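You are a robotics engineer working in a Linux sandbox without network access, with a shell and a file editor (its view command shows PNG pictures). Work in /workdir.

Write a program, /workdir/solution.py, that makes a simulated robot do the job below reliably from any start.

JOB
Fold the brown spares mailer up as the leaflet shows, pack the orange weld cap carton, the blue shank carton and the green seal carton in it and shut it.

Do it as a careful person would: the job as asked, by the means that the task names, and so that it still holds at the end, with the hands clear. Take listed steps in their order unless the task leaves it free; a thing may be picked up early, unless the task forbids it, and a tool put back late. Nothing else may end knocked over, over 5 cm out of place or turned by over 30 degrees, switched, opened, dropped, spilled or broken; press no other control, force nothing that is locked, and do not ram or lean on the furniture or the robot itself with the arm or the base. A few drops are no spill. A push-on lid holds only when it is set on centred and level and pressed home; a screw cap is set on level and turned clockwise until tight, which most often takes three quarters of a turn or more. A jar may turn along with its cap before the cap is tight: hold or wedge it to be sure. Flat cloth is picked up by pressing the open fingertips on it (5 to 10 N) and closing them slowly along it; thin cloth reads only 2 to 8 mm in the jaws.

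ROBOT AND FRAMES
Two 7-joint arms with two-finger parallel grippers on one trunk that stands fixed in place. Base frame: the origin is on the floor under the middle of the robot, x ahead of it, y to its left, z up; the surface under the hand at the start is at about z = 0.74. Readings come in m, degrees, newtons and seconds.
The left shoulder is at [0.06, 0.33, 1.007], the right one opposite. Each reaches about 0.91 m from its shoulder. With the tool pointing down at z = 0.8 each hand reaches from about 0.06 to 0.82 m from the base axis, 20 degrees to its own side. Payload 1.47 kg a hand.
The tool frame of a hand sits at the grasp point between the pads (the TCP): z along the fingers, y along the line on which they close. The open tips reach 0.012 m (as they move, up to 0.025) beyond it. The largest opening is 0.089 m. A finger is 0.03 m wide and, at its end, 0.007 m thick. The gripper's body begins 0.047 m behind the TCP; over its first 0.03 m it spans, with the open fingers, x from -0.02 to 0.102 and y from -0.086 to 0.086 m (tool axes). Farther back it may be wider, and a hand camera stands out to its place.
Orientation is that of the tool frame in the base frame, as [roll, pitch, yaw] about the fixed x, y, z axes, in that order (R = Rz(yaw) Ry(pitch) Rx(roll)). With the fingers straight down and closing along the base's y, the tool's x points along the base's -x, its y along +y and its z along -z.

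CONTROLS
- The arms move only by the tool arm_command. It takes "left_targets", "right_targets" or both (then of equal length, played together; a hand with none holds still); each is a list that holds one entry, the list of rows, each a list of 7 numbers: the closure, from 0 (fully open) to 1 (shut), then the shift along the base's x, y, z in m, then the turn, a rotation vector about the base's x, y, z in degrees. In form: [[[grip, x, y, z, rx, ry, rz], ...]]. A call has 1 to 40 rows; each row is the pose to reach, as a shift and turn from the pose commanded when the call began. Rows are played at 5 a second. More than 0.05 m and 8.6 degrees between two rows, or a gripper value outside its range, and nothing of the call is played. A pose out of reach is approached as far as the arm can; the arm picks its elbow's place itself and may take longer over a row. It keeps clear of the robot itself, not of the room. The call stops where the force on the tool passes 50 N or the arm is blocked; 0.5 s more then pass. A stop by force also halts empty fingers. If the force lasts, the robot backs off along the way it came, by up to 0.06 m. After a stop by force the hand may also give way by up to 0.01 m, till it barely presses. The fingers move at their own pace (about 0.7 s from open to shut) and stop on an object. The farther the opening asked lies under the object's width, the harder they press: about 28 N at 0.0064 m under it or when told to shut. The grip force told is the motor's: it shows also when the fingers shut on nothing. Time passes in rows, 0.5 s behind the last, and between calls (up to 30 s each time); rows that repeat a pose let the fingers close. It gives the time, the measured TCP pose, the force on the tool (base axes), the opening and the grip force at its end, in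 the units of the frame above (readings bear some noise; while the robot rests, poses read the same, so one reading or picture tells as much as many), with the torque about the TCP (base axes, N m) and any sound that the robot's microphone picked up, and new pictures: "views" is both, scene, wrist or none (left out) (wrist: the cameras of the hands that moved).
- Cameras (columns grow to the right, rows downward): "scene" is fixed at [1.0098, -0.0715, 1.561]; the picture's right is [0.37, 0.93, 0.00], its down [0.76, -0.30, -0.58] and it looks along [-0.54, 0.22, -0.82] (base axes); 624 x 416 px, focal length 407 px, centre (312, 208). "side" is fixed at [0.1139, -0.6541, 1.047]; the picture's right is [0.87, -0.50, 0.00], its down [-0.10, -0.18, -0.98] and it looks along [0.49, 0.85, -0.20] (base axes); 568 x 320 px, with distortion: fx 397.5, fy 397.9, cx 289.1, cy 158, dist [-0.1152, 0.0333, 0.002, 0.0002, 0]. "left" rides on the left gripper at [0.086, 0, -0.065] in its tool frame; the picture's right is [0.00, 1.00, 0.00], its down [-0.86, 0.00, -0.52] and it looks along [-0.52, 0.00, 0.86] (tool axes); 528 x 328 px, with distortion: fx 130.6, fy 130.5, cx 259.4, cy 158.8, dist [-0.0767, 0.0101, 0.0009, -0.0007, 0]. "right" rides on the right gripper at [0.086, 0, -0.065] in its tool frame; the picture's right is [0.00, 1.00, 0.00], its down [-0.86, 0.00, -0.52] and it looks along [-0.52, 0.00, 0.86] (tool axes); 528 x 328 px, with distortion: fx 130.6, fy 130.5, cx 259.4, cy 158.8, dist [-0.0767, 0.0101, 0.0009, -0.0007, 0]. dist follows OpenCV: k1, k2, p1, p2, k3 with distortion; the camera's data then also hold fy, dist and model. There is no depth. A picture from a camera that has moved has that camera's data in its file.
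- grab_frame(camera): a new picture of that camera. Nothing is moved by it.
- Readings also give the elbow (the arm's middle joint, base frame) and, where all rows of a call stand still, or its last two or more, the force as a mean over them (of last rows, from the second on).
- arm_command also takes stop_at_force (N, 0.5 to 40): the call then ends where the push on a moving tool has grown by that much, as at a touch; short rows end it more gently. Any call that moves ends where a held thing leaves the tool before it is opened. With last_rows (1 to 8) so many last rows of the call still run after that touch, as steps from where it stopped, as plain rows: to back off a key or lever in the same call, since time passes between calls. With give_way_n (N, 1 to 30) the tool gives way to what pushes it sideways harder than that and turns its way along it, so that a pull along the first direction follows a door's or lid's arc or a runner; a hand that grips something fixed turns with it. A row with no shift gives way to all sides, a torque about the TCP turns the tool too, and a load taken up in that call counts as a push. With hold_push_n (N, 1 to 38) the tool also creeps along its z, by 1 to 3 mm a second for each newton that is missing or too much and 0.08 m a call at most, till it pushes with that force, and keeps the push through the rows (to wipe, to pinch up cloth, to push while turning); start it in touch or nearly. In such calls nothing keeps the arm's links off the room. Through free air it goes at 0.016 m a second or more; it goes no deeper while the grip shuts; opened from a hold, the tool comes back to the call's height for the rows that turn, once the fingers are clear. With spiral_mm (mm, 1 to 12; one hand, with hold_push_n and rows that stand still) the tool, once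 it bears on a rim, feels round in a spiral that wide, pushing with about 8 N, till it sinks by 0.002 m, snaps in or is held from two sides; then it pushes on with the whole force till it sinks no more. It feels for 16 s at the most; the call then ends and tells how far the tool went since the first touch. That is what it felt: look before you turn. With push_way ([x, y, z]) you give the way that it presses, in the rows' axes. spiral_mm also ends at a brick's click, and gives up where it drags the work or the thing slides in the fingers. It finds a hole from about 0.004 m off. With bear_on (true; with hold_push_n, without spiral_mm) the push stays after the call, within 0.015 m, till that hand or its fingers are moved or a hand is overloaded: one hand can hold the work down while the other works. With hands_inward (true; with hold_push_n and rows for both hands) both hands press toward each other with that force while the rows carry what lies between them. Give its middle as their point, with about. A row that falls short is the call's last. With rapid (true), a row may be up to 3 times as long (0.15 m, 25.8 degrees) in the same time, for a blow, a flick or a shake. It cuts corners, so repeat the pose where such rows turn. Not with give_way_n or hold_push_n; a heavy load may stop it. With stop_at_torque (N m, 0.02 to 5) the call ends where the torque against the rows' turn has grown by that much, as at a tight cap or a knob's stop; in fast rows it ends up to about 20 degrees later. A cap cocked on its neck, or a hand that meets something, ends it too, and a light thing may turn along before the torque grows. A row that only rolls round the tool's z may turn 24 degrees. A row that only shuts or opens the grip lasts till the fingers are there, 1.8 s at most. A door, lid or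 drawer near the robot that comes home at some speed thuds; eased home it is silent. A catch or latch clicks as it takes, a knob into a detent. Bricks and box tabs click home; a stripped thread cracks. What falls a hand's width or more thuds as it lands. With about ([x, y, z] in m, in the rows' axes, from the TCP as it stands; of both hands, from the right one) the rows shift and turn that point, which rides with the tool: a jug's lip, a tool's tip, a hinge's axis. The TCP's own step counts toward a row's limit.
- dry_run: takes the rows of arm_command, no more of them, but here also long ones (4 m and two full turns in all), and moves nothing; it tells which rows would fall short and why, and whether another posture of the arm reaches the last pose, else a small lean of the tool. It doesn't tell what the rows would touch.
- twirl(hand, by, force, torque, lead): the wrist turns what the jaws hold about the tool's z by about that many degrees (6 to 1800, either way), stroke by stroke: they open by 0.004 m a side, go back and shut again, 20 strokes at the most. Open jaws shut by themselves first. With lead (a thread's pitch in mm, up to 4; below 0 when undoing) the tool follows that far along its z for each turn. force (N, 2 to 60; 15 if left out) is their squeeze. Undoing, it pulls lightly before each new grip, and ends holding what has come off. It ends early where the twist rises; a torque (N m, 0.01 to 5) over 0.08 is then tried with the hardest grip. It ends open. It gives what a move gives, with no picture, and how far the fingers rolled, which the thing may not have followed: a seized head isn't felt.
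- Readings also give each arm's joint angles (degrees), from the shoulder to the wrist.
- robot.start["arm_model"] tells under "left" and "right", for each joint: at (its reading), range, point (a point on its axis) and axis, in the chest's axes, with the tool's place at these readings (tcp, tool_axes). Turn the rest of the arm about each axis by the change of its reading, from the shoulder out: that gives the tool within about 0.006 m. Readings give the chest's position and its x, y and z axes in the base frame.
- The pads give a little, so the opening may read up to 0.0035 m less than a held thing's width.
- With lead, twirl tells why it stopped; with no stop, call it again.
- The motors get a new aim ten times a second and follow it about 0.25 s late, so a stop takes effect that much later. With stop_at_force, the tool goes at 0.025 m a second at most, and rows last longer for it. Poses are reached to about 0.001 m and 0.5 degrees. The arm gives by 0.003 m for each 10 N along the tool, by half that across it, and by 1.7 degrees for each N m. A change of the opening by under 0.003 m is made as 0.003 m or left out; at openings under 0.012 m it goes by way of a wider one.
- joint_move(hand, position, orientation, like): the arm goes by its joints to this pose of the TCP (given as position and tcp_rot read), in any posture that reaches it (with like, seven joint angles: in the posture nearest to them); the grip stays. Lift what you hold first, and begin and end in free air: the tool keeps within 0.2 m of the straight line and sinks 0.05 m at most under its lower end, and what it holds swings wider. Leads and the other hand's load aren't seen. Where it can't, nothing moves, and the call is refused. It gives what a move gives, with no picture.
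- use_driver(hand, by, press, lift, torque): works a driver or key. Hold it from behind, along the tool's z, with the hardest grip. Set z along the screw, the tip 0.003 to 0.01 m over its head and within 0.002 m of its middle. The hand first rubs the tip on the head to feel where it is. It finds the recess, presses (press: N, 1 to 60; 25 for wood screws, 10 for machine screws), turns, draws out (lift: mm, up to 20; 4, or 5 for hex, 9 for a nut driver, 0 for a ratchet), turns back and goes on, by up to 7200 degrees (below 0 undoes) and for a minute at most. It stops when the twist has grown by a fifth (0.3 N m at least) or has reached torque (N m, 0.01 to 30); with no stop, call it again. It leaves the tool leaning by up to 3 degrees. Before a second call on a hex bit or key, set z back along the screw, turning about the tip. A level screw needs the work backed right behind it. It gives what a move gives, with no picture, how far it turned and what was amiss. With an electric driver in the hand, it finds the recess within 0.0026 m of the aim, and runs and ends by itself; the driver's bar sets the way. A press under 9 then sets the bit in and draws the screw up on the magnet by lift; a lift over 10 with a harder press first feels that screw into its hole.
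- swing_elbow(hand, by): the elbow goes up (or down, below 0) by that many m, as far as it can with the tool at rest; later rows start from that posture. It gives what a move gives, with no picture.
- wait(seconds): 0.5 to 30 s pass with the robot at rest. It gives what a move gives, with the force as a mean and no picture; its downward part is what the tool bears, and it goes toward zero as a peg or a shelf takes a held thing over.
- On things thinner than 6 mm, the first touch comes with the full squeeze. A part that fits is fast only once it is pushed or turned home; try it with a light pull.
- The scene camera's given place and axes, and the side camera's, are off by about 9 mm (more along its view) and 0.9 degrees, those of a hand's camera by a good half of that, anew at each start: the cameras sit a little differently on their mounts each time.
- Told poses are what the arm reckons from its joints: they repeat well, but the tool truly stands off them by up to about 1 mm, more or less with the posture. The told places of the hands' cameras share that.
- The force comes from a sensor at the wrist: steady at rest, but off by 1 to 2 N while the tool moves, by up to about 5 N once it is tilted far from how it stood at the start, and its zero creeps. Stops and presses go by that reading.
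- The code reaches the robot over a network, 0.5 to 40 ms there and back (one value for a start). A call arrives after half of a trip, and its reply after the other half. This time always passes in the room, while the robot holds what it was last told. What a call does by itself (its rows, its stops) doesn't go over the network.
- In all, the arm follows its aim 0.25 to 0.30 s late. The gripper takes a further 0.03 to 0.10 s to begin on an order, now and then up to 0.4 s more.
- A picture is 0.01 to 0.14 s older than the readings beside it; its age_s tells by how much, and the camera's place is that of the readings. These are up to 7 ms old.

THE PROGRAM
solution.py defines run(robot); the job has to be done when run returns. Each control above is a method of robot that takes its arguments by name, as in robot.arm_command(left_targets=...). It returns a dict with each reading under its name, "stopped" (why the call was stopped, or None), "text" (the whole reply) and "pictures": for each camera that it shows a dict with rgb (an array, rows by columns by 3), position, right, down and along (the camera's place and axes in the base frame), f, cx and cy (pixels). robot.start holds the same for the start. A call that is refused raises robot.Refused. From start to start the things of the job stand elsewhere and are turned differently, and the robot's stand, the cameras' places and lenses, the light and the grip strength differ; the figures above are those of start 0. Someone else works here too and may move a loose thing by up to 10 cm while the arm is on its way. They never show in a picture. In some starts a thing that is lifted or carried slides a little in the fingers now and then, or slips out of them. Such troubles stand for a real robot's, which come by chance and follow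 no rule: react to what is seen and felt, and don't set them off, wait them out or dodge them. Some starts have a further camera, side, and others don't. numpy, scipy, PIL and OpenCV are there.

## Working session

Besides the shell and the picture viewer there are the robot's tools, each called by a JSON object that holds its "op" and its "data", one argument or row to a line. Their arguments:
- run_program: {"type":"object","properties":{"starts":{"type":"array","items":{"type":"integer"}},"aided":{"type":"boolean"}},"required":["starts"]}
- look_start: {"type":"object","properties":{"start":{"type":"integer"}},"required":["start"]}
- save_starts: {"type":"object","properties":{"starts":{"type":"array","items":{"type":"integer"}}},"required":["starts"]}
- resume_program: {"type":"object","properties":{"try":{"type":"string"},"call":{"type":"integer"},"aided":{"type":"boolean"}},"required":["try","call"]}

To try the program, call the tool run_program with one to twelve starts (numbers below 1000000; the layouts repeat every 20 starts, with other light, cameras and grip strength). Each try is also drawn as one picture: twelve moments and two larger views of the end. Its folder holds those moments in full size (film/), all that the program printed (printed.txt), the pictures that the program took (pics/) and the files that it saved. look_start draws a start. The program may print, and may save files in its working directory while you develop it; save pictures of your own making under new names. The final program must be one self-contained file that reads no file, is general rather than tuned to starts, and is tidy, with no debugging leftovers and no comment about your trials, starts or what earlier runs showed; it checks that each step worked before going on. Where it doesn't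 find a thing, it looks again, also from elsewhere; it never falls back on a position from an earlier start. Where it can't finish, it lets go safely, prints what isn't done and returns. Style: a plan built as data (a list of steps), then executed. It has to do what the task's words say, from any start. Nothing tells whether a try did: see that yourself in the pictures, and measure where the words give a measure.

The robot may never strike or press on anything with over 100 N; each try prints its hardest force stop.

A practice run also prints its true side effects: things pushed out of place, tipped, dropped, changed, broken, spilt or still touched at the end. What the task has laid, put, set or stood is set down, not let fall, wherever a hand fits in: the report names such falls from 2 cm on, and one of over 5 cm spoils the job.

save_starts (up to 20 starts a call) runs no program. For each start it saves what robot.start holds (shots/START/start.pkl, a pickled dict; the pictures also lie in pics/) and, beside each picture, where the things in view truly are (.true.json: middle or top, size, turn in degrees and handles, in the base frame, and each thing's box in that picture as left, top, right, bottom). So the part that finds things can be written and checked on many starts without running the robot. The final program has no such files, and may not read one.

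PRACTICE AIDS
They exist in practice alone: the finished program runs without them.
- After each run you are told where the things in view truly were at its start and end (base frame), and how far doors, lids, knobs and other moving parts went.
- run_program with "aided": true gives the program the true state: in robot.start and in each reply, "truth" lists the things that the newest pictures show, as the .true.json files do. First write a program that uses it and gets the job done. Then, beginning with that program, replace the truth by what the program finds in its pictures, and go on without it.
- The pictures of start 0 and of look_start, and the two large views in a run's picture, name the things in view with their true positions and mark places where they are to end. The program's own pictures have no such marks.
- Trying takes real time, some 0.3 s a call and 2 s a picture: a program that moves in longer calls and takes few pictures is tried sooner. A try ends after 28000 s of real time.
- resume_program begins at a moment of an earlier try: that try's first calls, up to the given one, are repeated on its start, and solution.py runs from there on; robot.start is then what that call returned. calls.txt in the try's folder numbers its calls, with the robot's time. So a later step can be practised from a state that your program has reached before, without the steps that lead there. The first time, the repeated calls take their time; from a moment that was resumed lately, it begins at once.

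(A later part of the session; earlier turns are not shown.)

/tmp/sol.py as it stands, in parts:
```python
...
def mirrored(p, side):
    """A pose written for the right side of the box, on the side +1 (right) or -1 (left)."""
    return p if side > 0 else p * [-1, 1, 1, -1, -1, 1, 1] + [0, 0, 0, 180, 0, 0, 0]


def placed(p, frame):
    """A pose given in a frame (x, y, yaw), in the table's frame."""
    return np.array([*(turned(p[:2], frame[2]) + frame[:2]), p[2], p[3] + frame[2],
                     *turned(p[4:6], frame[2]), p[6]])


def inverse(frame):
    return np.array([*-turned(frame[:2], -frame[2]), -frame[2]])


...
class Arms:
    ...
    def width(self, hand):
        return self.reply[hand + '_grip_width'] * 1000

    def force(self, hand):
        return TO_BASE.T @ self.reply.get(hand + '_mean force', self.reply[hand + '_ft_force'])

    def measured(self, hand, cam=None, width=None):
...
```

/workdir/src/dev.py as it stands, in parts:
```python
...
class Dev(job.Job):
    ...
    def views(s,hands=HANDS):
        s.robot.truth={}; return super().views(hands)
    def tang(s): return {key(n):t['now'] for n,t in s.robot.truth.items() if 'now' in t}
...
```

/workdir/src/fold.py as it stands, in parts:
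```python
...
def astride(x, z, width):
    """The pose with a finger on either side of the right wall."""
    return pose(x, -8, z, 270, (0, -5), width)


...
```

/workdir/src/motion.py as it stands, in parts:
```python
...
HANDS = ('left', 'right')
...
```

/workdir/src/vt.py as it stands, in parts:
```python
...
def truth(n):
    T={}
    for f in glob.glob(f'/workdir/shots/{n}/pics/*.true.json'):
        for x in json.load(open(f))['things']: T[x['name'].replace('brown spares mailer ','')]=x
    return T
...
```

```bash
cd /workdir; ./L 6
```

```text
#### 073_start1

==0 survey @0  top 740.4
==1 calibrate @11  edge 386.7 377 [23] q=0.00 [-64 683 147] [23] blue [119 488 119] [23] green [-330 587 37] [23] orange [-293 723 18]
==2 crease_bac @23 [26] q=0.94 [-64 683 147] back=0/-0
[35] gripped d[0.1 0.5 -0.3] t0 | l e[-0.1 -0. 0.1] F[-0.2 -0.2 -0.1] w88.8/0 r e[0.1 0.3 -0.3] F[0. -0.4 -0.3] w28.1/8
[40] put d[0.1 0.5 -0.3] t0 | l e[0. 0. 0.] F[-0.1 -0.2 -0.1] w88.8/0 r e[0. 0. 0.] F[0.3 -0.2 -0.9] w28.1/9 [46] q=0.94 [-64 683 147] back=0/-0
[55] gripped d[-0. 0.4 -0.3] t0 | l e[-0.2 -0.1 0.] F[-0. -0.4 -0.2] w47.6/7 r e[-0.1 -0.2 -0.3] F[0.1 -0.4 -0.3] w88.8/0
[60] put d[-0. 0.4 -0.3] t0 | l e[0. 0. 0.] F[-0.3 0.1 0.4] w47.6/6 r e[0. 0. 0.] F[-0.1 -0.3 -0.2] w88.8/0 [66] q=0.95 [-64 683 147] back=0/-0
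[75] gripped d[0. 0.3 -0.3] t0 | l e[-0.3 -0.8 0.] F[0.3 -0. -0.1] w38.0/8 r e[-0.1 0.4 -0.3] F[0.2 -0.2 -0.3] w88.8/0
[80] put d[0. 0.3 -0.3] t0 | l e[0. 0. 0.] F[0. 0.1 -1.8] w37.5/7 r e[0. 0. 0.] F[0.3 -0.2 -0.3] w88.8/0 [86] q=0.96 [-64 683 147] back=0/-0 [95] q=0.95 [24 558 93] back=0/-0 [104] q=0.98 [-23 472 1] back=0 [119] q=0.83 [-24 471 0] back=35
==3 stand_fron @119 [122] q=0.82 [-24 471 0] front=10 [138] q=0.85 [-24 472 1] front=87
==4 stand_back @138 [150] q=0.82 [-24 470 1] back=83
==5 square_up @150 [159] q=0.84 [-24 487 0]
==6 fold_ears @159 [175] q=0.89 [-25 489 0] rfe=88/86 rbe=85/83
==7 fold_ears @175 [191] q=0.93 [-25 489 0] front=82 back=80 lfe=108/85 lbe=95/82
==8 roll_side @191
[211] stroked d[0.3 2.7 -0.] t0 li=110 lo=90 lt=70 | l e[-0.4 4.1 10.8] F[-8.1 -4.8 19.2] w9.7/14 r e[-0.8 2. 4.7] F[1.4 0.2 6.9] w3.2/25
[217] top d[-1.7 2.7 -0.] t0 li=83 lfe=94 lt=39 lo=49 lbe=99 | l e[8.5 0.8 14.1] F[4.1 -9.6 27.4] r e[-1.4 1.8 4.3] F[-0.8 1. 5.] w3.2/25
[219] top d[-1.7 2.7 -0.] t0 li=85 lfe=100 lt=37 lo=52 lbe=105 | l e[11.2 0.8 17.1] F[5.5 -12.3 34.5] r e[-1.4 1.7 3.9] F[-1.1 1.6 3.9] w3.2/25
[221] top d[-1.7 2.7 -0.] t0 li=86 lfe=102 lt=36 lo=53 lbe=108 | l e[12. 0.7 19.8] F[6.2 -12.5 38.1] r e[-1.3 1.7 3.5] F[-1.3 1.9 3.1] w3.2/25 [229] q=0.84 [-26 492 -1] lo=42/40 li=87/65  T: the inner wall does not stay upright [256] q=0.84 [-39 491 -2] lo=38/40 li=87/58  T: the inner wall does not stay upright [287] q=0.82 [-39 492 -2] lo=38/41 li=87/65  T: the inner wall does not stay upright [314] q=0.83 [-39 493 -2] err[1.6 -0.1 0.] lo=38/41 li=87/65 FAILED roll the left side wall over its ears
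#### 073_start13

==0 survey @0  top 740.3
==1 calibrate @11  edge 286.5 379 [23] q=0.00 [-122 488 159] [23] blue [78 365 50] [23] green [-434 417 93] [23] orange [-365 361 73]
==2 crease_bac @23 [26] q=0.85 [-122 488 159] back=0/-0
[35] gripped d[-0.7 0.7 -0.2] t0 | l e[0.1 -0.2 -0.3] F[-0.1 -0.1 -0.1] w89.0/0 r e[-0.6 -0.2 -0.5] F[-0.1 0.1 0.1] w28.2/6
[40] put d[-0.7 0.7 -0.2] t0 | l e[0. 0. 0.] F[-0.1 0.1 -0.1] w89.0/0 r e[0. 0. 0.] F[0.1 -0.5 -0.1] w28.2/6 [46] q=0.86 [-122 489 159] back=0/-0 [55] q=0.91 [23 455 94] back=0/-0 [64] q=0.92 [-21 372 1] back=0 [81] q=0.80 [-22 372 2] back=36
==3 stand_fron @81 [84] q=0.81 [-22 372 2] front=10 [100] q=0.91 [-21 373 2] front=90
==4 stand_back @100 [112] q=0.86 [-21 372 2] back=84
==5 square_up @112 [121] q=0.91 [-22 400 0]
==6 fold_ears @121 [137] q=0.91 [-23 402 0] rfe=85/87 rbe=84/83 rq3=66
==7 fold_ears @137 [155] q=0.92 [-18 412 -3] front=79 back=81 lfe=102/95 lbe=105
==8 roll_side @155  heard 172 click, click
[173] stroked d[1.3 -0.2 -0.3] t0 li=100 lo=90 lt=80 | l e[0.3 1.9 7.6] F[-4.3 -2.8 15.5] w9.3/11 r e[0.4 -0.2 0.5] F[1.3 0.1 0.5] w3.2/18
[179] top d[0.3 0.8 -0.3] t0 lt=93 li=88 lo=90 | l e[1.9 0.3 11.3] F[-2.6 -8. 23.4] r e[0.3 -0. 0.3] F[0.6 1.2 -0.3] w2.9/19 [187] q=0.86 [-19 413 -3] lo=102/89 li=87/88
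[206] stroked d[-0.1 0.7 -0.2] t0 li=89 lo=90 lt=92 | l e[-0.3 3.4 8.5] F[-6.6 -1.4 15.2] w9.3/11 r e[-0.3 1.1 3.3] F[1.9 0.1 4.6] w3.2/18
[212] top d[-0.1 0.7 -0.2] t0 lt=91 li=89 lo=90 | l e[0.9 -0.4 11.4] F[-4. -8.9 24.1] r e[-0.3 0.9 3.2] F[1.3 0.2 4.8] w3.2/18
[214] top d[-0.1 0.7 -0.2] t0 lt=94 lo=91 li=87 | l e[1. -0.3 15.1] F[-6.5 -11.9 32.8] r e[-0.3 1. 3.2] F[1.3 0.5 4.6] w3.2/18
[216] top d[-0.1 0.7 -0.2] t0 lt=94 lo=91 li=86 | l e[1.1 -0.2 18.] F[-9.3 -12.6 39.1] r e[-0.3 1. 3.2] F[1.4 0.7 4.4] w3.2/18 [224] q=0.78 [-19 414 -3] lo=106/90 li=87/86
[243] stroked d[-0.7 2.7 0.2] t0 lo=90 li=88 lt=93 | l e[-1.9 2.3 7.7] F[-7.9 -1.4 15.3] w9.6/11 r e[-1.9 2.4 6.6] F[2.6 0. 10.3] w3.2/19
[249] top d[-0.7 2.7 0.2] t0 lt=94 li=87 lo=91 | l e[0.6 -0.7 11.4] F[-5.4 -7.8 24.] r e[-1.8 2.3 6.4] F[2.6 0.6 9.3] w3.2/18
[251] top d[-0.7 2.7 0.2] t0 lt=94 li=86 lo=91 | l e[0.8 -0.6 15.2] F[-6.9 -11.7 33.1] r e[-1.6 2.3 6.1] F[2.6 0.8 8.9] w3.2/18
[253] top d[-0.7 2.7 0.2] t0 lt=94 li=86 lo=91 | l e[0.7 -0.5 18.1] F[-9. -13.9 39.6] r e[-1.6 2.3 6.1] F[2.6 1.1 8.7] w3.2/18 [261] q=0.83 [-21 417 -4] lo=106/90 li=87/86
==9 roll_side @261  heard 278 click, click
[279] stroked d[1.2 1.9 -0.4] t0 lt=93 ri=100 lo=90 li=88 ro=90 rt=80 | l e[1.1 3.2 5.7] F[-1.1 0. 11.3] w9.6/21 r e[1.5 1. 7.7] F[8.3 -5.5 16.3] w9.6/13
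[285] top d[1.2 1.9 -0.4] t0 lt=93 lo=90 li=88 rt=94 ri=87 ro=90 | l e[1.1 2.4 4.8] F[-0. 0. 7.5] w9.6/20 r e[-2.2 0.8 11.5] F[4.2 -6.9 22.] [293] q=0.74 [-21 418 -4] front=91 back=90 ro=90/90 ri=87/87
==10 pack @293
[300] gripped d[0.6 -0.3 -0.] t0 | l e[1.1 1. -0.3] F[0.1 0.2 0.4] r e[0.1 0.4 -0.7] F[0.3 0.4 -0.2] w28.2/6
[305] put d[0.6 -0.3 -0.] t0 front=91 back=90 | l e[0. 0. 0.] F[0.2 0.2 0.5] r e[0. 0. 0.] F[-0.1 0.5 -0.6] w28.2/6 [312] q=0.79 [-21 418 -4]
==11 pack @312
[319] gripped d[1.3 0.5 -0.1] t0 | l e[-0.2 -0.7 0.8] F[-0.1 -0. 0.8] w47.7/6 r e[0.3 0.1 0.1] F[0.3 0.4 -0.3]
[325] put d[1.3 0.5 -0.1] t0 back=90 front=90 | l e[0.2 -0.5 0.3] F[0.3 0.1 0.3] w47.7/6 r e[0.1 -0. 0.2] F[0.6 0.4 -0.1] [333] q=0.81 [-21 417 -4]
==12 pack @333
[340] gripped d[1. 0.7 -0.1] t0 | l e[-0.2 -1.2 0.4] F[-0.1 -0.1 -0.5] w56.0/6 r e[-0.1 -0.1 0.2] F[0.5 0.1 -0.2]
 stop 343 stopped in row 11 (left hand): the held thing left the tool; [0.3 -0.1 0.3] [0.4 0.3 0.]  T: the orange carton slipped out of the hand [357] q=0.74 [-21 417 -4] [360] orange [-160 387 84] err[-11.7 -4.2 87.2]
[368] gripped d[51.4 -26.5 -4.] t0 | l e[-0.9 -0.3 -0.3] F[0. 0.4 0.4] w55.7/6 r e[-0.2 0.4 0.8] F[0.6 0.4 -0.2]
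[374] put d[143.4 -141.5 14.] t23 rw=12 lw=-31 lid=-27 back=89 | l e[0. 0. 0.] F[-0.3 0.1 -0.1] w55.7/6 r e[0. 0. 0.] F[0.6 0.2 -0.2]
[379] put d[143.4 -140.5 15.] t14 rw=6 lid=-25 lw=-16 back=89 | l e[0. 0. 0.] F[0.1 0.6 -1.4] w55.7/6 r e[0. 0. 0.] F[0.8 -0.2 0.5]  T: the place for the orange carton is not free [388] q=0.79 [125 337 48] err[0. -1.6 -0.1] back=80/88 lid=1/-23 [391] q=0.80 [124 339 49] rw=19/9 lw=2/-16
[398] gripped d[0.3 0.3 0.5] t0 rw=9 lw=-16 lid=-18 back=89 | l e[0.2 0.3 -0.3] F[-0.1 0.5 -1.3] w55.7/6 q3=55 r e[-0. 0.1 -0.1] F[0.5 0.3 -0.2]
[404] put d[138.3 -35.7 58.5] t0 rw=10 back=91 lid=-12 lw=-11 | l e[0.7 0.1 -0.1] F[0.6 0.6 -1.7] w55.7/6 q3=59 r e[-0. 0.1 -0.1] F[0.4 0.3 0.]
[411] q=0.13 [235 256 19] err[-28.2 -45.9 -89.5] front=59/90 back=117/91 tuck=-23/1 rw=29/10 lq3=114
[417] q=0.05 [321 190 0] err[58.1 -111.8 -107.6] front=123/90 back=81/91 rw=-0/10 lq3=48
[427] q=0.13 [247 283 -32] err[-16.4 -18.5 -140.] front=123/90 back=77/91 lw=6/-11 lq3=74
[430] q=0.08 [330 330 -41] err[67.4 28.3 -148.8] front=123/90 back=80/91 rw=19/10 lw=2/-11 lq3=114  T: the mailer is not to be seen FAILED pack the orange carton
#### 073_start19

==0 survey @0  top 740.5
==1 calibrate @11  edge 337.7 381 [23] q=0.00 [-67 605 53] [23] blue [156 512 88] [23] green [-328 553 3] [23] orange [-510 454 130]
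==2 crease_bac @23 [26] q=0.95 [-67 605 53] back=0/-0
[35] gripped d[-0.4 -1.5 0.] t0 | l e[0. 0.5 -0.] F[0.1 -0.1 0.] w88.9/0 r e[0.4 -0.5 -0.7] F[0.2 -0.1 0.] w27.5/7
[40] put d[-0.4 -1.5 0.] t0 | l e[0. 0. 0.] F[0. -0.1 -0.1] w88.9/0 r e[0. 0. 0.] F[0.2 0. -0.9] w27.5/7 [46] q=0.93 [-67 605 53] back=0/-0 [55] q=0.95 [-17 437 1] back=0 [63] q=0.95 [-17 422 0] back=0 [78] q=0.76 [-18 423 1] back=36
==3 stand_fron @78 [81] q=0.75 [-18 423 1] front=6 [97] q=0.90 [-18 423 1] front=88
==4 stand_back @97 [109] q=0.89 [-18 422 1] back=83
==5 square_up @109 [118] q=0.93 [-18 437 0]
==6 fold_ears @118 [134] q=0.92 [-20 439 1] rfe=96/87 rbe=85/82 rq3=49
==7 fold_ears @134
[150] q=0.95 [-19 440 0] front=83 back=80 rfe=96/87 lfe=85/85 lbe=85/83 rq3=53
==8 roll_side @150
[170] stroked d[-2.8 2. 0.6] t0 li=114 lo=90 lt=65 | l e[-3. 3.2 9.3] F[-10.2 -3. 18.8] w9.2/14 r e[-2.5 3.2 8.3] F[1.7 -2.3 15.3] w3.3/25
[176] top d[-2.8 2. 0.6] t0 li=85 lt=38 lo=53 lbe=92 | l e[1.9 1. 11.6] F[-4.5 -9. 24.2] r e[-2.4 3.4 7.8] F[0.7 -0.5 12.6] w3.3/25
[178] top d[-2.8 2. 0.6] t0 li=87 lt=36 lo=54 lbe=98 | l e[2.7 1.1 15.3] F[-4.9 -11.1 30.3] r e[-2.4 3.4 7.6] F[0.6 -0.1 12.1] w3.3/25
[180] top d[-2.8 2. 0.6] t0 li=89 lt=34 lfe=96 lo=55 lbe=103 | l e[3.3 1.1 18.1] F[-6. -13.3 36.6] r e[-2.4 3.3 7.5] F[0.5 0.2 11.6] w3.3/25 [188] q=0.88 [-21 442 1] lo=54/52 li=87/68 rq3=50  T: the inner wall does not stay upright
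[216] q=0.85 [-31 440 0] err[3.5 0.9 -0.3] lw=-9/0 lo=38/41 li=83/62 rq3=51  T: the inner wall does not stay upright [244] q=0.80 [-33 440 0] lo=42/43 li=83/68 rq3=48  T: the inner wall does not stay upright [275] q=0.80 [-34 441 0] lo=42/43 li=83/68 rq3=52 FAILED roll the left side wall over its ears
#### 073_start2

==0 survey @0  top 740.4
==1 calibrate @11  edge 235.7 380 [23] q=0.00 [69 447 102] [23] blue [292 358 56] [23] green [-388 378 2] [23] orange [-290 436 101] err[-0.4 -0.7 -3.6]
==2 crease_bac @23 [26] q=0.96 [69 447 102] back=0/-0
[37] gripped d[-0.6 -0.2 0.2] t0 | l e[-0.5 -0.1 -0.6] F[-0.1 0.1 0.1] w37.6/6 r e[0.2 -0.3 -0.3] F[-0.1 -0.3 -0.1] w88.5/0
[42] put d[-0.6 -0.2 0.2] t0 | l e[-0.6 0.3 0.] F[-0.2 0.1 -1.6] w37.6/6 r e[0.2 -0.3 -0.3] F[-0.1 -0.3 -0.3] w88.5/0 [48] q=0.94 [69 447 102] back=0/-0 [57] q=0.89 [-22 322 1] back=0 [72] q=0.77 [-23 321 1] back=36
==3 stand_fron @72 [75] q=0.77 [-23 321 1] front=-1 [91] q=0.92 [-22 322 2] front=89
==4 stand_back @91 [103] q=0.94 [-23 321 1] back=84
==5 square_up @103 [112] q=0.94 [-23 399 0]
==6 fold_ears @112 [128] q=0.97 [-24 400 0] rfe=89/86 rbe=85/82 rq3=55
==7 fold_ears @128 [144] q=0.94 [-23 400 0] front=83 back=81 lfe=85/86 lbe=84/82 rq3=61
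==8 roll_side @144  heard 165 click, click
[166] stroked d[0.8 2.5 -0.9] t0 li=101 lo=90 lt=80 | l e[-0.3 3.2 10.5] F[-10.1 -4.9 20.9] w9.5/14 r e[-0.5 1.9 4.2] F[1.8 0.5 6.9] w3.0/25
[172] top d[-0.2 2.5 -0.9] t0 lt=91 li=90 lo=90 | l e[2.2 0.6 11.8] F[-4.5 -8. 25.2] r e[-0.7 1.7 3.5] F[1. 1.2 5.3] w3.0/25 [180] q=0.97 [-22 402 0] lo=90/89 li=87/90
==9 roll_side @180  heard 196 click, click
[197] stroked d[1.4 2.4 0.2] t0 lt=90 li=90 lo=90 ri=101 ro=90 rt=80 | l e[1.5 2.8 5.5] F[-3. 0.2 9.2] w9.5/28 r e[2.1 0.1 7.6] F[8.9 -5.7 18.8] w9.5/13
[203] top d[2.4 1.4 0.2] t0 lt=90 li=90 lo=90 rt=94 ri=86 ro=91 | l e[2.1 2.5 5.2] F[-1.6 -0.5 7.6] w9.5/28 r e[-1.3 0.7 11.3] F[6.4 -6.5 23.2] [211] q=0.89 [-20 403 0] front=88 back=89 ro=98/89 ri=87/87
==10 pack @211
[218] gripped d[0. -0.1 0.3] t0 | l e[0.4 -0.2 0.5] F[-0.4 0.1 0.3] r e[-0.2 -0.2 -0.] F[-0.1 0.1 -0.2] w28.1/6
[223] put d[0. -0.1 0.3] t0 front=89 back=89 | l e[0. 0. 0.] F[-0.5 0.1 0.3] r e[0. 0. 0.] F[0.1 0.8 -0.2] w27.7/8 [231] q=0.84 [-19 401 0]
==11 pack @231
[238] gripped d[-0.5 0.5 0.3] t0 | l e[0.2 0.1 -0.2] F[0.8 -0. 0.7] w47.5/6 r e[0. -0.3 0.2] F[-0.2 0.1 -0.1]
[244] put d[-0.5 0.5 0.3] t0 back=89 front=89 | l e[0. 0.2 0.1] F[-1.5 -0.1 0.2] w47.5/6 r e[-0.1 -0.3 0.3] F[-0.4 0.2 -0.1] [252] q=0.81 [-20 401 0]
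==12 pack @252
[259] gripped d[-0.2 0.5 0.1] t0 | l e[-0.3 -0.2 -0.4] F[-0.7 -0.9 0.3] w55.5/6 r e[-0.1 -0.4 0.2] F[-0.1 0.1 -0.2]
[265] put d[-0.2 0.5 0.1] t0 back=89 front=89 | l e[0.4 0.4 -0.] F[-1.7 -0.2 -1.3] w55.5/6 r e[-0.1 -0.4 0.2] F[-0.1 0. -0.1] [273] q=0.79 [-20 401 0]
==13 fold_tuck @273 [286] q=0.88 [-21 399 0] tuck=80/80
==14 fold_wing @286 [299] q=0.87 [-23 400 1] rw=90/87
==15 fold_wing @299 [312] q=0.88 [-21 401 -1] lw=90/87
==16 shut @312 [328] q=0.94 [-21 402 0] lid=94
== stop 99 @328
#### 073_start5

==0 survey @0  top 740.1
==1 calibrate @11  edge 387.2 477 [23] q=0.00 [33 615 -164] [23] blue [318 458 39] [23] green [-230 452 125] [23] orange [-335 584 -15]
==2 crease_bac @23 [26] q=0.95 [33 615 -164] back=0/-0
[35] gripped d[-0. 0.2 0.6] t0 | l e[0.1 -0.1 -0.6] F[-0.1 0.1 0.3] w37.6/8 r e[-0.1 -0.5 -0.1] F[0.3 0.1 -0.4] w88.8/0
[40] put d[-0. 0.2 0.6] t0 | l e[0. 0. 0.] F[-0.1 0.6 0.3] w37.6/7 r e[0. 0. 0.] F[0.4 0.1 -0.3] w88.8/0 [46] q=0.96 [33 615 -164] back=0/-0 [55] q=0.93 [-63 556 -95] back=0/-0 [64] q=0.96 [-18 477 -1] back=0 [79] q=0.83 [-19 476 -1] back=35
==3 stand_fron @79 [82] q=0.84 [-19 476 -1] front=-1 [98] q=0.86 [-18 477 -1] front=87
==4 stand_back @98 [110] q=0.83 [-18 475 -1] back=83
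==5 square_up @110 [119] q=0.81 [-18 491 0]
==6 fold_ears @119 [135] q=0.90 [-18 493 0] rfe=85/86 rbe=85/82
==7 fold_ears @135 [151] q=0.94 [-18 493 0] front=81 back=79 lfe=88/85 lbe=91/82
==8 roll_side @151  heard 167 click, click
[168] stroked d[0.8 0. -0.2] t0 li=100 lo=90 lt=81 | l e[0.2 0.9 7.3] F[-3.6 -3.7 13.4] w9.6/12 r e[0.2 -0.3 0.3] F[1.5 -0.2 -0.5] w3.3/17
[174] top d[-0.2 1. -0.2] t0 lt=94 li=87 lo=90 | l e[2.1 0.9 12.3] F[-3.1 -7.8 22.9] r e[0.1 -0.1 0.2] F[0.7 0.8 -0.9] w3.3/17 [182] q=0.87 [-18 493 0] lo=98/89 li=87/87
==9 roll_side @182  heard 199 click, click
[200] stroked d[0.5 3.7 -0.1] t0 lt=93 lo=90 li=88 ri=101 ro=90 rt=80 | l e[-0.1 3.4 5.7] F[-2. 0.4 10.1] w9.6/20 r e[0.7 2.4 8.1] F[6.8 -4.8 12.6] w9.6/12
[206] top d[0.5 2.7 -0.1] t0 lt=93 lo=90 li=88 rt=94 ri=87 ro=90 | l e[0.1 3.4 5.1] F[-1.6 1.5 8.1] w9.6/20 r e[-1.8 0.8 11.8] F[3.8 -7.9 21.9] [214] q=0.84 [-19 496 0] front=88 back=88 ro=94/89 ri=87/86
==10 pack @214 [217] blue [323 459 38] err[-4. -0.2 -0.8]
[221] gripped d[0.8 -0.9 -0.1] t0 | l e[-0. 0.3 -0.1] F[-0.7 0.3 -0.1] r e[-0.7 -0.1 -0.] F[0.2 -0.3 0.] w25.1/0  T: the blue carton slipped out of the hand [235] q=0.85 [-19 494 0]
[242] gripped d[0.6 0.7 0.1] t0 back=89 front=89 | l e[-0.2 -0.2 -0.2] F[-0.5 0.6 0.] r e[-0.1 0.1 -0.3] F[-0.1 -0.2 0.1] w27.7/8
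[247] put d[0.6 0.7 0.1] t0 front=89 back=89 | l e[-0.1 -0.3 -0.1] F[-0.9 0.4 0.2] r e[-0.1 -0.2 0.7] F[-0.2 -0.4 -1.3] w27.7/8 [254] q=0.78 [-19 494 0]
==11 pack @254
[261] gripped d[0.7 0.2 0.] t0 | l e[-0.5 0.1 -0.3] F[1.3 0.1 -0.8] w47.5/6 r e[-0.3 -0.1 0.4] F[-0.1 -0.2 -0.1]
[267] put d[0.7 0.2 0.] t0 back=89 front=89 | l e[0.4 0.4 0.6] F[-0.4 0.4 0.9] w47.5/5 r e[-0.4 -0. 0.4] F[0.5 -0.1 -0.5] [275] q=0.76 [-19 493 0]
==12 pack @275
[282] gripped d[0.9 0.5 -0.] t0 | l e[-0.2 -0.1 -0.1] F[-0.2 0.4 -0.7] w55.4/7 r e[-0.3 -0.6 0.8] F[-0.2 -0.2 -0.5]
[288] put d[0.9 0.5 -0.] t0 back=89 front=89 | l e[0.3 0.3 -0.] F[-0.2 0.1 -1.2] w55.4/8 r e[-0.3 -0.6 0.8] F[0.5 -0.3 0.] [296] q=0.72 [-18 493 0]
==13 fold_tuck @296 [309] q=0.86 [-20 490 0] tuck=77/79
==14 fold_wing @309 [322] q=0.84 [-21 490 1] rw=90/87
==15 fold_wing @322 [335] q=0.86 [-20 491 -1] lw=90/87
==16 shut @335 [351] q=0.88 [-20 494 -1] lid=84 [364] q=0.94 [-20 493 -1] lid=84
== stop 99 @364
#### 073_start8

==0 survey @0  top 740.8
==1 calibrate @11  edge 186.2 429 [23] q=0.00 [-30 339 -16] [23] blue [254 331 62] [23] green [-380 404 62] [23] orange [-398 258 155] err[1.5 -1.7 4.4]
==2 crease_bac @23 [26] q=0.95 [-30 339 -16] back=0/-0
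[35] gripped d[-0.5 -0.1 0.2] t0 | l e[-0.1 0.1 -0.] F[0.2 0.2 0.2] w88.7/0 r e[-0.4 -0.2 -0.8] F[-0.1 -0. 0.1] w28.0/6
[40] put d[-0.5 -0.1 0.2] t0 | l e[0. 0. 0.] F[0.1 0.3 0.2] w88.7/0 r e[0. 0. 0.] F[0.3 0.5 0.] w28.0/6 [46] q=0.96 [-31 339 -16] back=0/-0 [54] q=0.93 [-19 297 2] back=0 [62] q=0.85 [-20 285 0] back=0 [77] q=0.77 [-21 288 1] back=35
==3 stand_fron @77 [80] q=0.74 [-21 288 1] front=6 [88] q=0.74 [-22 284 0] front=7 [104] q=0.81 [-21 286 1] front=86
==4 stand_back @104 [116] q=0.83 [-21 286 1] back=84
==5 square_up @116 [125] q=0.80 [-22 401 0]
==6 fold_ears @125 [141] q=0.90 [-23 401 0] rfe=80/84 rbe=84/82
==7 fold_ears @141 [157] q=0.94 [-22 402 0] front=81 back=80 lfe=96/85 lbe=96/82
==8 roll_side @157  heard 173 click, click
[174] stroked d[0.1 1.7 -0.6] t0 li=101 lo=90 lt=80 | l e[-0.7 -0.1 7.2] F[-5.2 -3.4 15.9] w9.5/12 r e[-0.8 1.3 1.9] F[0.3 0.7 3.3] w3.2/22
[180] top d[0.1 0.7 -0.6] t0 lt=93 li=88 lo=90 | l e[1.1 -0.6 11.5] F[-6. -9.2 26.3] r e[-0.6 1. 1.4] F[-0.1 2.4 3.] w2.7/23 [188] q=0.83 [-22 402 -1] lo=102/89 li=87/88
[207] stroked d[-0.1 1. -0.4] t0 li=89 lo=90 lt=91 | l e[-1.1 2. 7.8] F[-6. -1.4 15.5] w9.5/10 r e[-1.2 1.8 3.3] F[0.2 -0.1 6.1] w3.2/22
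[213] top d[-1.1 1. -0.4] t0 lt=94 li=87 lo=90 | l e[0.9 -0.5 11.5] F[-4.2 -8.4 23.6] r e[-1.6 1.2 3.2] F[-0.5 0.2 4.4] w3.2/22
[215] top d[-1.1 1. -0.4] t0 lt=94 li=86 lo=91 | l e[1. -0.4 15.4] F[-6.1 -10.3 32.6] r e[-1.6 1.2 3.2] F[-0.5 0.5 4.2] w3.2/23
[217] top d[-1.1 1. -0.4] t0 lt=94 li=86 lo=91 | l e[1.1 -0.4 18.3] F[-8.2 -12.4 39.4] r e[-1.6 1.2 3.1] F[-0.5 0.7 4.] w3.2/22 [225] q=0.81 [-22 402 -1] lo=102/90 li=83/86
==9 roll_side @225  heard 242 click, click
[243] stroked d[-0.2 3.2 0.5] t0 lt=93 ri=101 lo=90 li=88 ro=90 rt=80 | l e[0. 2.5 5.2] F[-2.8 1.5 8.7] w9.5/25 r e[0. 1.9 8.5] F[8. -5.1 15.9] w9.5/11
[249] top d[0.8 1.2 0.5] t0 lt=93 lo=90 li=88 rt=94 ri=87 ro=90 | l e[0.9 1.8 4.9] F[-1.4 -0.2 7.4] w9.5/25 r e[-1.8 0.3 11.3] F[4.7 -7.1 23.] [257] q=0.77 [-21 402 0] front=91 back=87 ro=90/90 ri=87/87
==10 pack @257
[264] gripped d[0.3 0.9 -0.5] t0 | l e[-0.5 -0.6 0.5] F[0.1 -0.1 0.2] r e[-0.8 -0. -0.7] F[-0.5 -0.1 0.2] w28.0/7
 stop 266 stopped in row 19 (right hand): the held thing left the tool [0.4 -0.3 0.1] [-0.3 -0.3 0.2]  T: the blue carton slipped out of the hand [286] q=0.77 [-22 402 -1]
[293] gripped d[0.7 0.9 -0.4] t0 | l e[-0.2 -0.3 -0.3] F[0. -0.2 0.1] r e[-0. 0.2 -0.5] F[-0.3 -0.1 0.3] w28.0/8
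[298] put d[0.7 0.9 -0.4] t0 front=90 back=90 | l e[0. 0. 0.] F[0.3 -0.1 0.4] r e[0. 0. 0.] F[-0.5 -0.1 0.8] w28.0/7 [306] q=0.74 [-22 401 -1]
==11 pack @306
[313] gripped d[0.5 0.9 -0.4] t0 | l e[0. -0.3 0.1] F[0.4 0. 0.1] w47.5/6 r e[0.4 -0.4 0.4] F[-0.4 -0.1 0.2]
[319] put d[0.5 0.9 -0.4] t0 back=90 front=90 | l e[0. 0. 0.] F[-1.7 0.3 0.7] w47.5/6 r e[0. 0. 0.] F[-0.1 -0.1 0.] [327] q=0.72 [-21 401 0]
==12 pack @327
[334] gripped d[-0. 0.8 -0.5] t0 | l e[0.4 0. -0.7] F[1.8 -0.2 -0.1] w56.0/8 r e[-0.3 -0.2 0.3] F[-0.2 -0.1 0.2]
[340] put d[-0. 0.8 -0.5] t0 back=90 front=90 | l e[-0.6 0. 0.] F[-1.4 0.5 -1.1] w56.0/8 r e[-0.3 -0.2 0.3] F[-0.1 -0.1 0.] [348] q=0.73 [-21 401 0]
==13 fold_tuck @348 [361] q=0.90 [-22 399 -1] tuck=79/79
==14 fold_wing @361 [374] q=0.92 [-24 400 1] rw=90/86
==15 fold_wing @374 [387] q=0.90 [-23 402 -1] lw=90/87
==16 shut @387 [403] q=0.95 [-24 402 -1] lid=86
== stop 99 @403
```

```bash
cd /workdir
cat > src/ex.py <<'E'
from dev import *
from fold import *
from job import *
import dev,re
print=dev.print
class X(Dev):
    def st(s,lab):
        A=s.arms; s.views(); T=s.tang(); h=HANDS[s.side>0]; o=HANDS[s.side<0]; sd=s.side
        g=lambda k:f"{T[k]:.0f}" if k in T else '?'
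        m=s.robot.truth.get('brown spares mailer')
        print(f"[{s.robot.n}] {lab} o/t/i {g(('outer',sd))}/{g(('top',sd))}/{g(('inner',sd))} f/b {g('front')}/{g('back')} ears {g(('front ear',sd))}/{g(('back ear',sd))} t{m['tilt'] if m else ''} at{mirrored(placed(A.measured(h),inverse(s.sight.box)),sd)[:3]} F{A.force(h)} w{A.width(h):.1f}/{A.reply[h+'_grip_force']:.1f} H{A.force(o)}")
    def lock_side(s,side):
        def go(path,speed,hold=0,lab=''):
            s.go(right=path,speed=speed,hold=hold,side=side); s.st(lab or np.atleast_2d(path)[-1][[0,2,6]])
        s.st('start')
        exec(open('/workdir/src/ex_body.py').read())
        raise SystemExit
E
cat > src/ex_body.py <<'E'
go(astride(83, 13, 26), 20)
go(astride(86, 16, 20), 8)
go(astride(89, 19, 14), 8)
go(astride(89.5, 22, 5), 8, 5)
for z in (16,10,6,2,-2): go(astride(89.5, z, 5), 10, 1)
z=s.arms.measured('left')[2]
go(astride(89.5, z, 5), 20, 1)
go(astride(89.5, z, 13), 20, 3)
go(astride(89.5, z, 19), 20, 3)
go(astride(89.5, z, 25), 20, 3)
E
./X "resume=('073_start19',8)"; grep -n "" runs/073_start19/calls.txt | sed -n 160,172p
```

```text
160:160 355.5 s arm_command
161:161 357.1 s arm_command
162:162 359.9 s arm_command
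163:163 361.8 s arm_command
164:164 362.9 s arm_command
165:165 366.1 s arm_command
166:166 368.0 s arm_command
167:167 369.2 s arm_command
168:168 370.8 s arm_command
169:169 371.9 s arm_command
170:170 372.0 s grab_frame
171:171 373.4 s arm_command
172:172 375.3 s arm_command
```

{"op": "resume_program", "data": {
  "try": "073_start19",
  "call": 150,
  "aided": true
}}

```text
start 19: the program ran to its end; ended at 380 s after 54 calls; force stops 0; side effects: spares mailer right front ear is still touched; spares mailer right back ear is still touched; spares mailer left inner is still touched; picture: runs/074_start19/film.png
truly, at the start (base frame, m): brown spares mailer middle [0.604, 0.067, 0.741], turned -37.0 degrees; orange weld cap carton middle [0.453, 0.512, 0.753], turned -141.0 degrees; brown spares mailer inside top [0.606, 0.07, 0.743], turned -37.0 degrees; blue shank carton middle [0.511, -0.156, 0.753], turned 178.0 degrees; green seal carton middle [0.553, 0.328, 0.75], turned 93.0 degrees; brown spares mailer front wall middle [0.556, 0.003, 0.741], turned to 0.0 degrees (shut 90.0, open 0.0); brown spares mailer left front ear middle [0.466, 0.073, 0.741], turned to -0.0 degrees (shut 90.0, open 0.0); brown spares mailer right front ear middle [0.647, -0.064, 0.741], turned to -0.0 degrees (shut 90.0, open 0.0); brown spares mailer left outer wall middle [0.509, 0.138, 0.741], turned to -0.0 degrees (shut 90.0, open 0.0); brown spares mailer left wall top middle [0.486, 0.156, 0.741], turned to 0.0 degrees (shut 90.0, open 0.0); brown spares mailer left inner wall middle [0.464, 0.173, 0.741], turned to 0.0 degrees (shut 90.0, open 0.0); brown spares mailer right outer wall middle [0.699, -0.005, 0.741], turned to -0.0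 degrees (shut 90.0, open 0.0); brown spares mailer right wall top middle [0.722, -0.023, 0.741], turned to 0.0 degrees (shut 90.0, open 0.0); brown spares mailer right inner wall middle [0.745, -0.04, 0.741], turned to 0.0 degrees (shut 90.0, open 0.0); brown spares mailer left back ear middle [0.561, 0.197, 0.741], turned to 0.0 degrees (shut 90.0, open 0.0); brown spares mailer back wall middle [0.652, 0.13, 0.741], turned to -0.0 degrees (shut 90.0, open 0.0)
truly, at the end (base frame, m): brown spares mailer middle [0.442, 0.021, 0.741], turned -89.0 degrees; orange weld cap carton middle [0.453, 0.512, 0.753], turned -141.0 degrees; brown spares mailer inside top [0.446, 0.021, 0.743], turned -89.0 degrees; blue shank carton middle [0.506, -0.28, 0.753], turned -180.0 degrees; green seal carton middle [0.553, 0.328, 0.75], turned 93.0 degrees; brown spares mailer left inner wall middle [0.441, 0.103, 0.772], turned to 105.9 degrees (shut 90.0, open 0.0); brown spares mailer left outer wall middle [0.44, 0.114, 0.767], turned to 89.6 degrees (shut 90.0, open 0.0); brown spares mailer left front ear middle [0.411, 0.111, 0.765], turned to 89.5 degrees (shut 90.0, open 0.0); brown spares mailer left wall top middle [0.44, 0.112, 0.794], turned to 60.6 degrees (shut 90.0, open 0.0); brown spares mailer right front ear middle [0.414, -0.069, 0.765], turned to 90.7 degrees (shut 90.0, open 0.0); brown spares mailer right back ear middle [0.475, -0.068, 0.766], turned to 90.6 degrees (shut 90.0, open 0.0); brown spares mailer left back ear middle [0.472, 0.112, 0.766], turned to 89.5 degrees (shut 90.0, open 0.0); brown spares mailer right outer wall middle [0.444, -0.098, 0.742], turned to 1.0 degrees (shut 90.0, open 0.0); brown spares mailer right wall top middle [0.444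, -0.127, 0.743], turned to 0.6 degrees (shut 90.0, open 0.0); brown spares mailer right lid wing middle [0.5, -0.078, 0.846], turned to 0.0 degrees (shut 90.0, open 0.0); brown spares mailer right inner wall middle [0.445, -0.155, 0.743], turned to 0.4 degrees (shut 90.0, open 0.0)
truly, parts that move: brown spares mailer front wall turns from 90 (shut) to 0 (open) degrees: 0 at the start, 0 to 151.6 on the way, 91.7 at the end; brown spares mailer left front ear turns from 90 (shut) to 0 (open) degrees: -0 at the start, -47.7 to 145.6 on the way, 89.5 at the end; brown spares mailer right front ear turns from 90 (shut) to 0 (open) degrees: -0 at the start, -47.7 to 148.3 on the way, 90.7 at the end; brown spares mailer left outer wall turns from 90 (shut) to 0 (open) degrees: -0 at the start, -0 to 90.5 on the way, 89.6 at the end; brown spares mailer left wall top turns from 90 (shut) to 0 (open) degrees: 0 at the start, -0.2 to 65.8 on the way, 60.6 at the end; brown spares mailer left inner wall turns from 90 (shut) to 0 (open) degrees: 0 at the start, 0 to 114.2 on the way, 105.9 at the end; brown spares mailer right outer wall turns from 90 (shut) to 0 (open) degrees: -0 at the start, -0 to 5.3 on the way, 1 at the end; brown spares mailer right wall top turns from 90 (shut) to 0 (open) degrees: 0 at the start, -0.1 to 0.9 on the way, 0.6 at the end
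```

```bash
cd /workdir; cat runs/074*/log.txt | sed 's/  */ /g' | cut -c1-250
```

```text
==8 roll_side @150
[164] start o/t/i 90/65/73 f/b 92/? ears 90/90 t0 at[79. -7.8 24.6] F[-3.1 0.8 4.4] w36.7/2.1 H[ 0.9 -1.3 14.3]
[168] [83. 13. 26.] o/t/i 90/66/91 f/b 92/? ears 90/90 t0 at[84.1 -8. 14.4] F[-2.4 -2. 3.3] w26.4/1.9 H[ 1.9 -4.8 17.6]
[171] [86. 16. 20.] o/t/i 90/65/98 f/b 92/? ears 90/90 t1 at[86.6 -7.6 16.5] F[-2.5 -0.2 -0.8] w21.1/3.1 H[ 2.2 -4.6 17.4]
[174] [89. 19. 14.] o/t/i 90/65/107 f/b ?/? ears 90/90 t1 at[89.7 -7.9 18.3] F[-1.8 0.2 -1.9] w14.3/2.6 H[ 3. -4.5 16.7]
[177] [89.5 22. 5. ] o/t/i 90/66/114 f/b ?/? ears 90/90 t2 at[91.8 -8. 20.1] F[-3.2 0.8 -3.2] w9.7/12.0 H[ 3.7 -4.9 17.5]
[180] [89.5 16. 5. ] o/t/i 90/66/114 f/b ?/? ears 90/90 t0 at[92.3 -7.5 15.1] F[-5.9 -0.6 -0.1] w9.2/12.0 H[ 2.6 -3.6 16.2]
[183] [89.5 10. 5. ] o/t/i 90/66/114 f/b ?/? ears 90/90 t0 at[92.2 -7.2 14.1] F[-8.3 -4.7 10.2] w9.2/11.4 H[ 2. -2.6 14.2]
[186] [89.5 6. 5. ] o/t/i 90/66/114 f/b ?/? ears 90/90 t0 at[91.9 -6.7 13.6] F[-9.2 -4.9 16.7] w9.2/11.7 H[ 2.3 -2.3 15.2]
[189] [89.5 2. 5. ] o/t/i 90/66/114 f/b ?/? ears 90/90 t0 at[92.1 -5.7 10.1] F[-9.4 -4.8 17.2] w9.2/12.3 H[ 2.3 -2.2 15. ]
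[192] [89.5 -2. 5. ] o/t/i 90/66/114 f/b ?/? ears 90/90 t0 at[92. -4.6 6.6] F[-9.3 -3.6 17.6] w9.2/12.5 H[ 2.2 -2.1 14.9]
[195] [89.5 6.6 5. ] o/t/i 90/66/114 f/b ?/? ears 90/90 t0 at[91.6 -6.2 6.6] F[-4.4 1.6 -0.6] w9.2/12.2 H[ 3. -3.1 15.5]
[198] [89.5 6.6 13. ] o/t/i 90/64/111 f/b ?/? ears 90/90 t0 at[89.6 -6.3 7.2] F[-1.9 1.5 -0. ] w13.6/1.5 H[ 2.8 -2.5 14.8]
[201] [89.5 6.6 19. ] o/t/i 90/62/109 f/b ?/? ears 90/90 t0 at[89.5 -7.6 7.3] F[ 1.1 -0.1 -0.1] w19.6/0.1 H[ 2.6 -2.4 14.4]
[204] [89.5 6.6 25. ] o/t/i 90/61/106 f/b ?/? ears 90/90 t0 at[89.3 -7.7 7.7] F[0.7 0.1 0.2] w25.5/0.1 H[ 2.5 -2.3 14.2]
```

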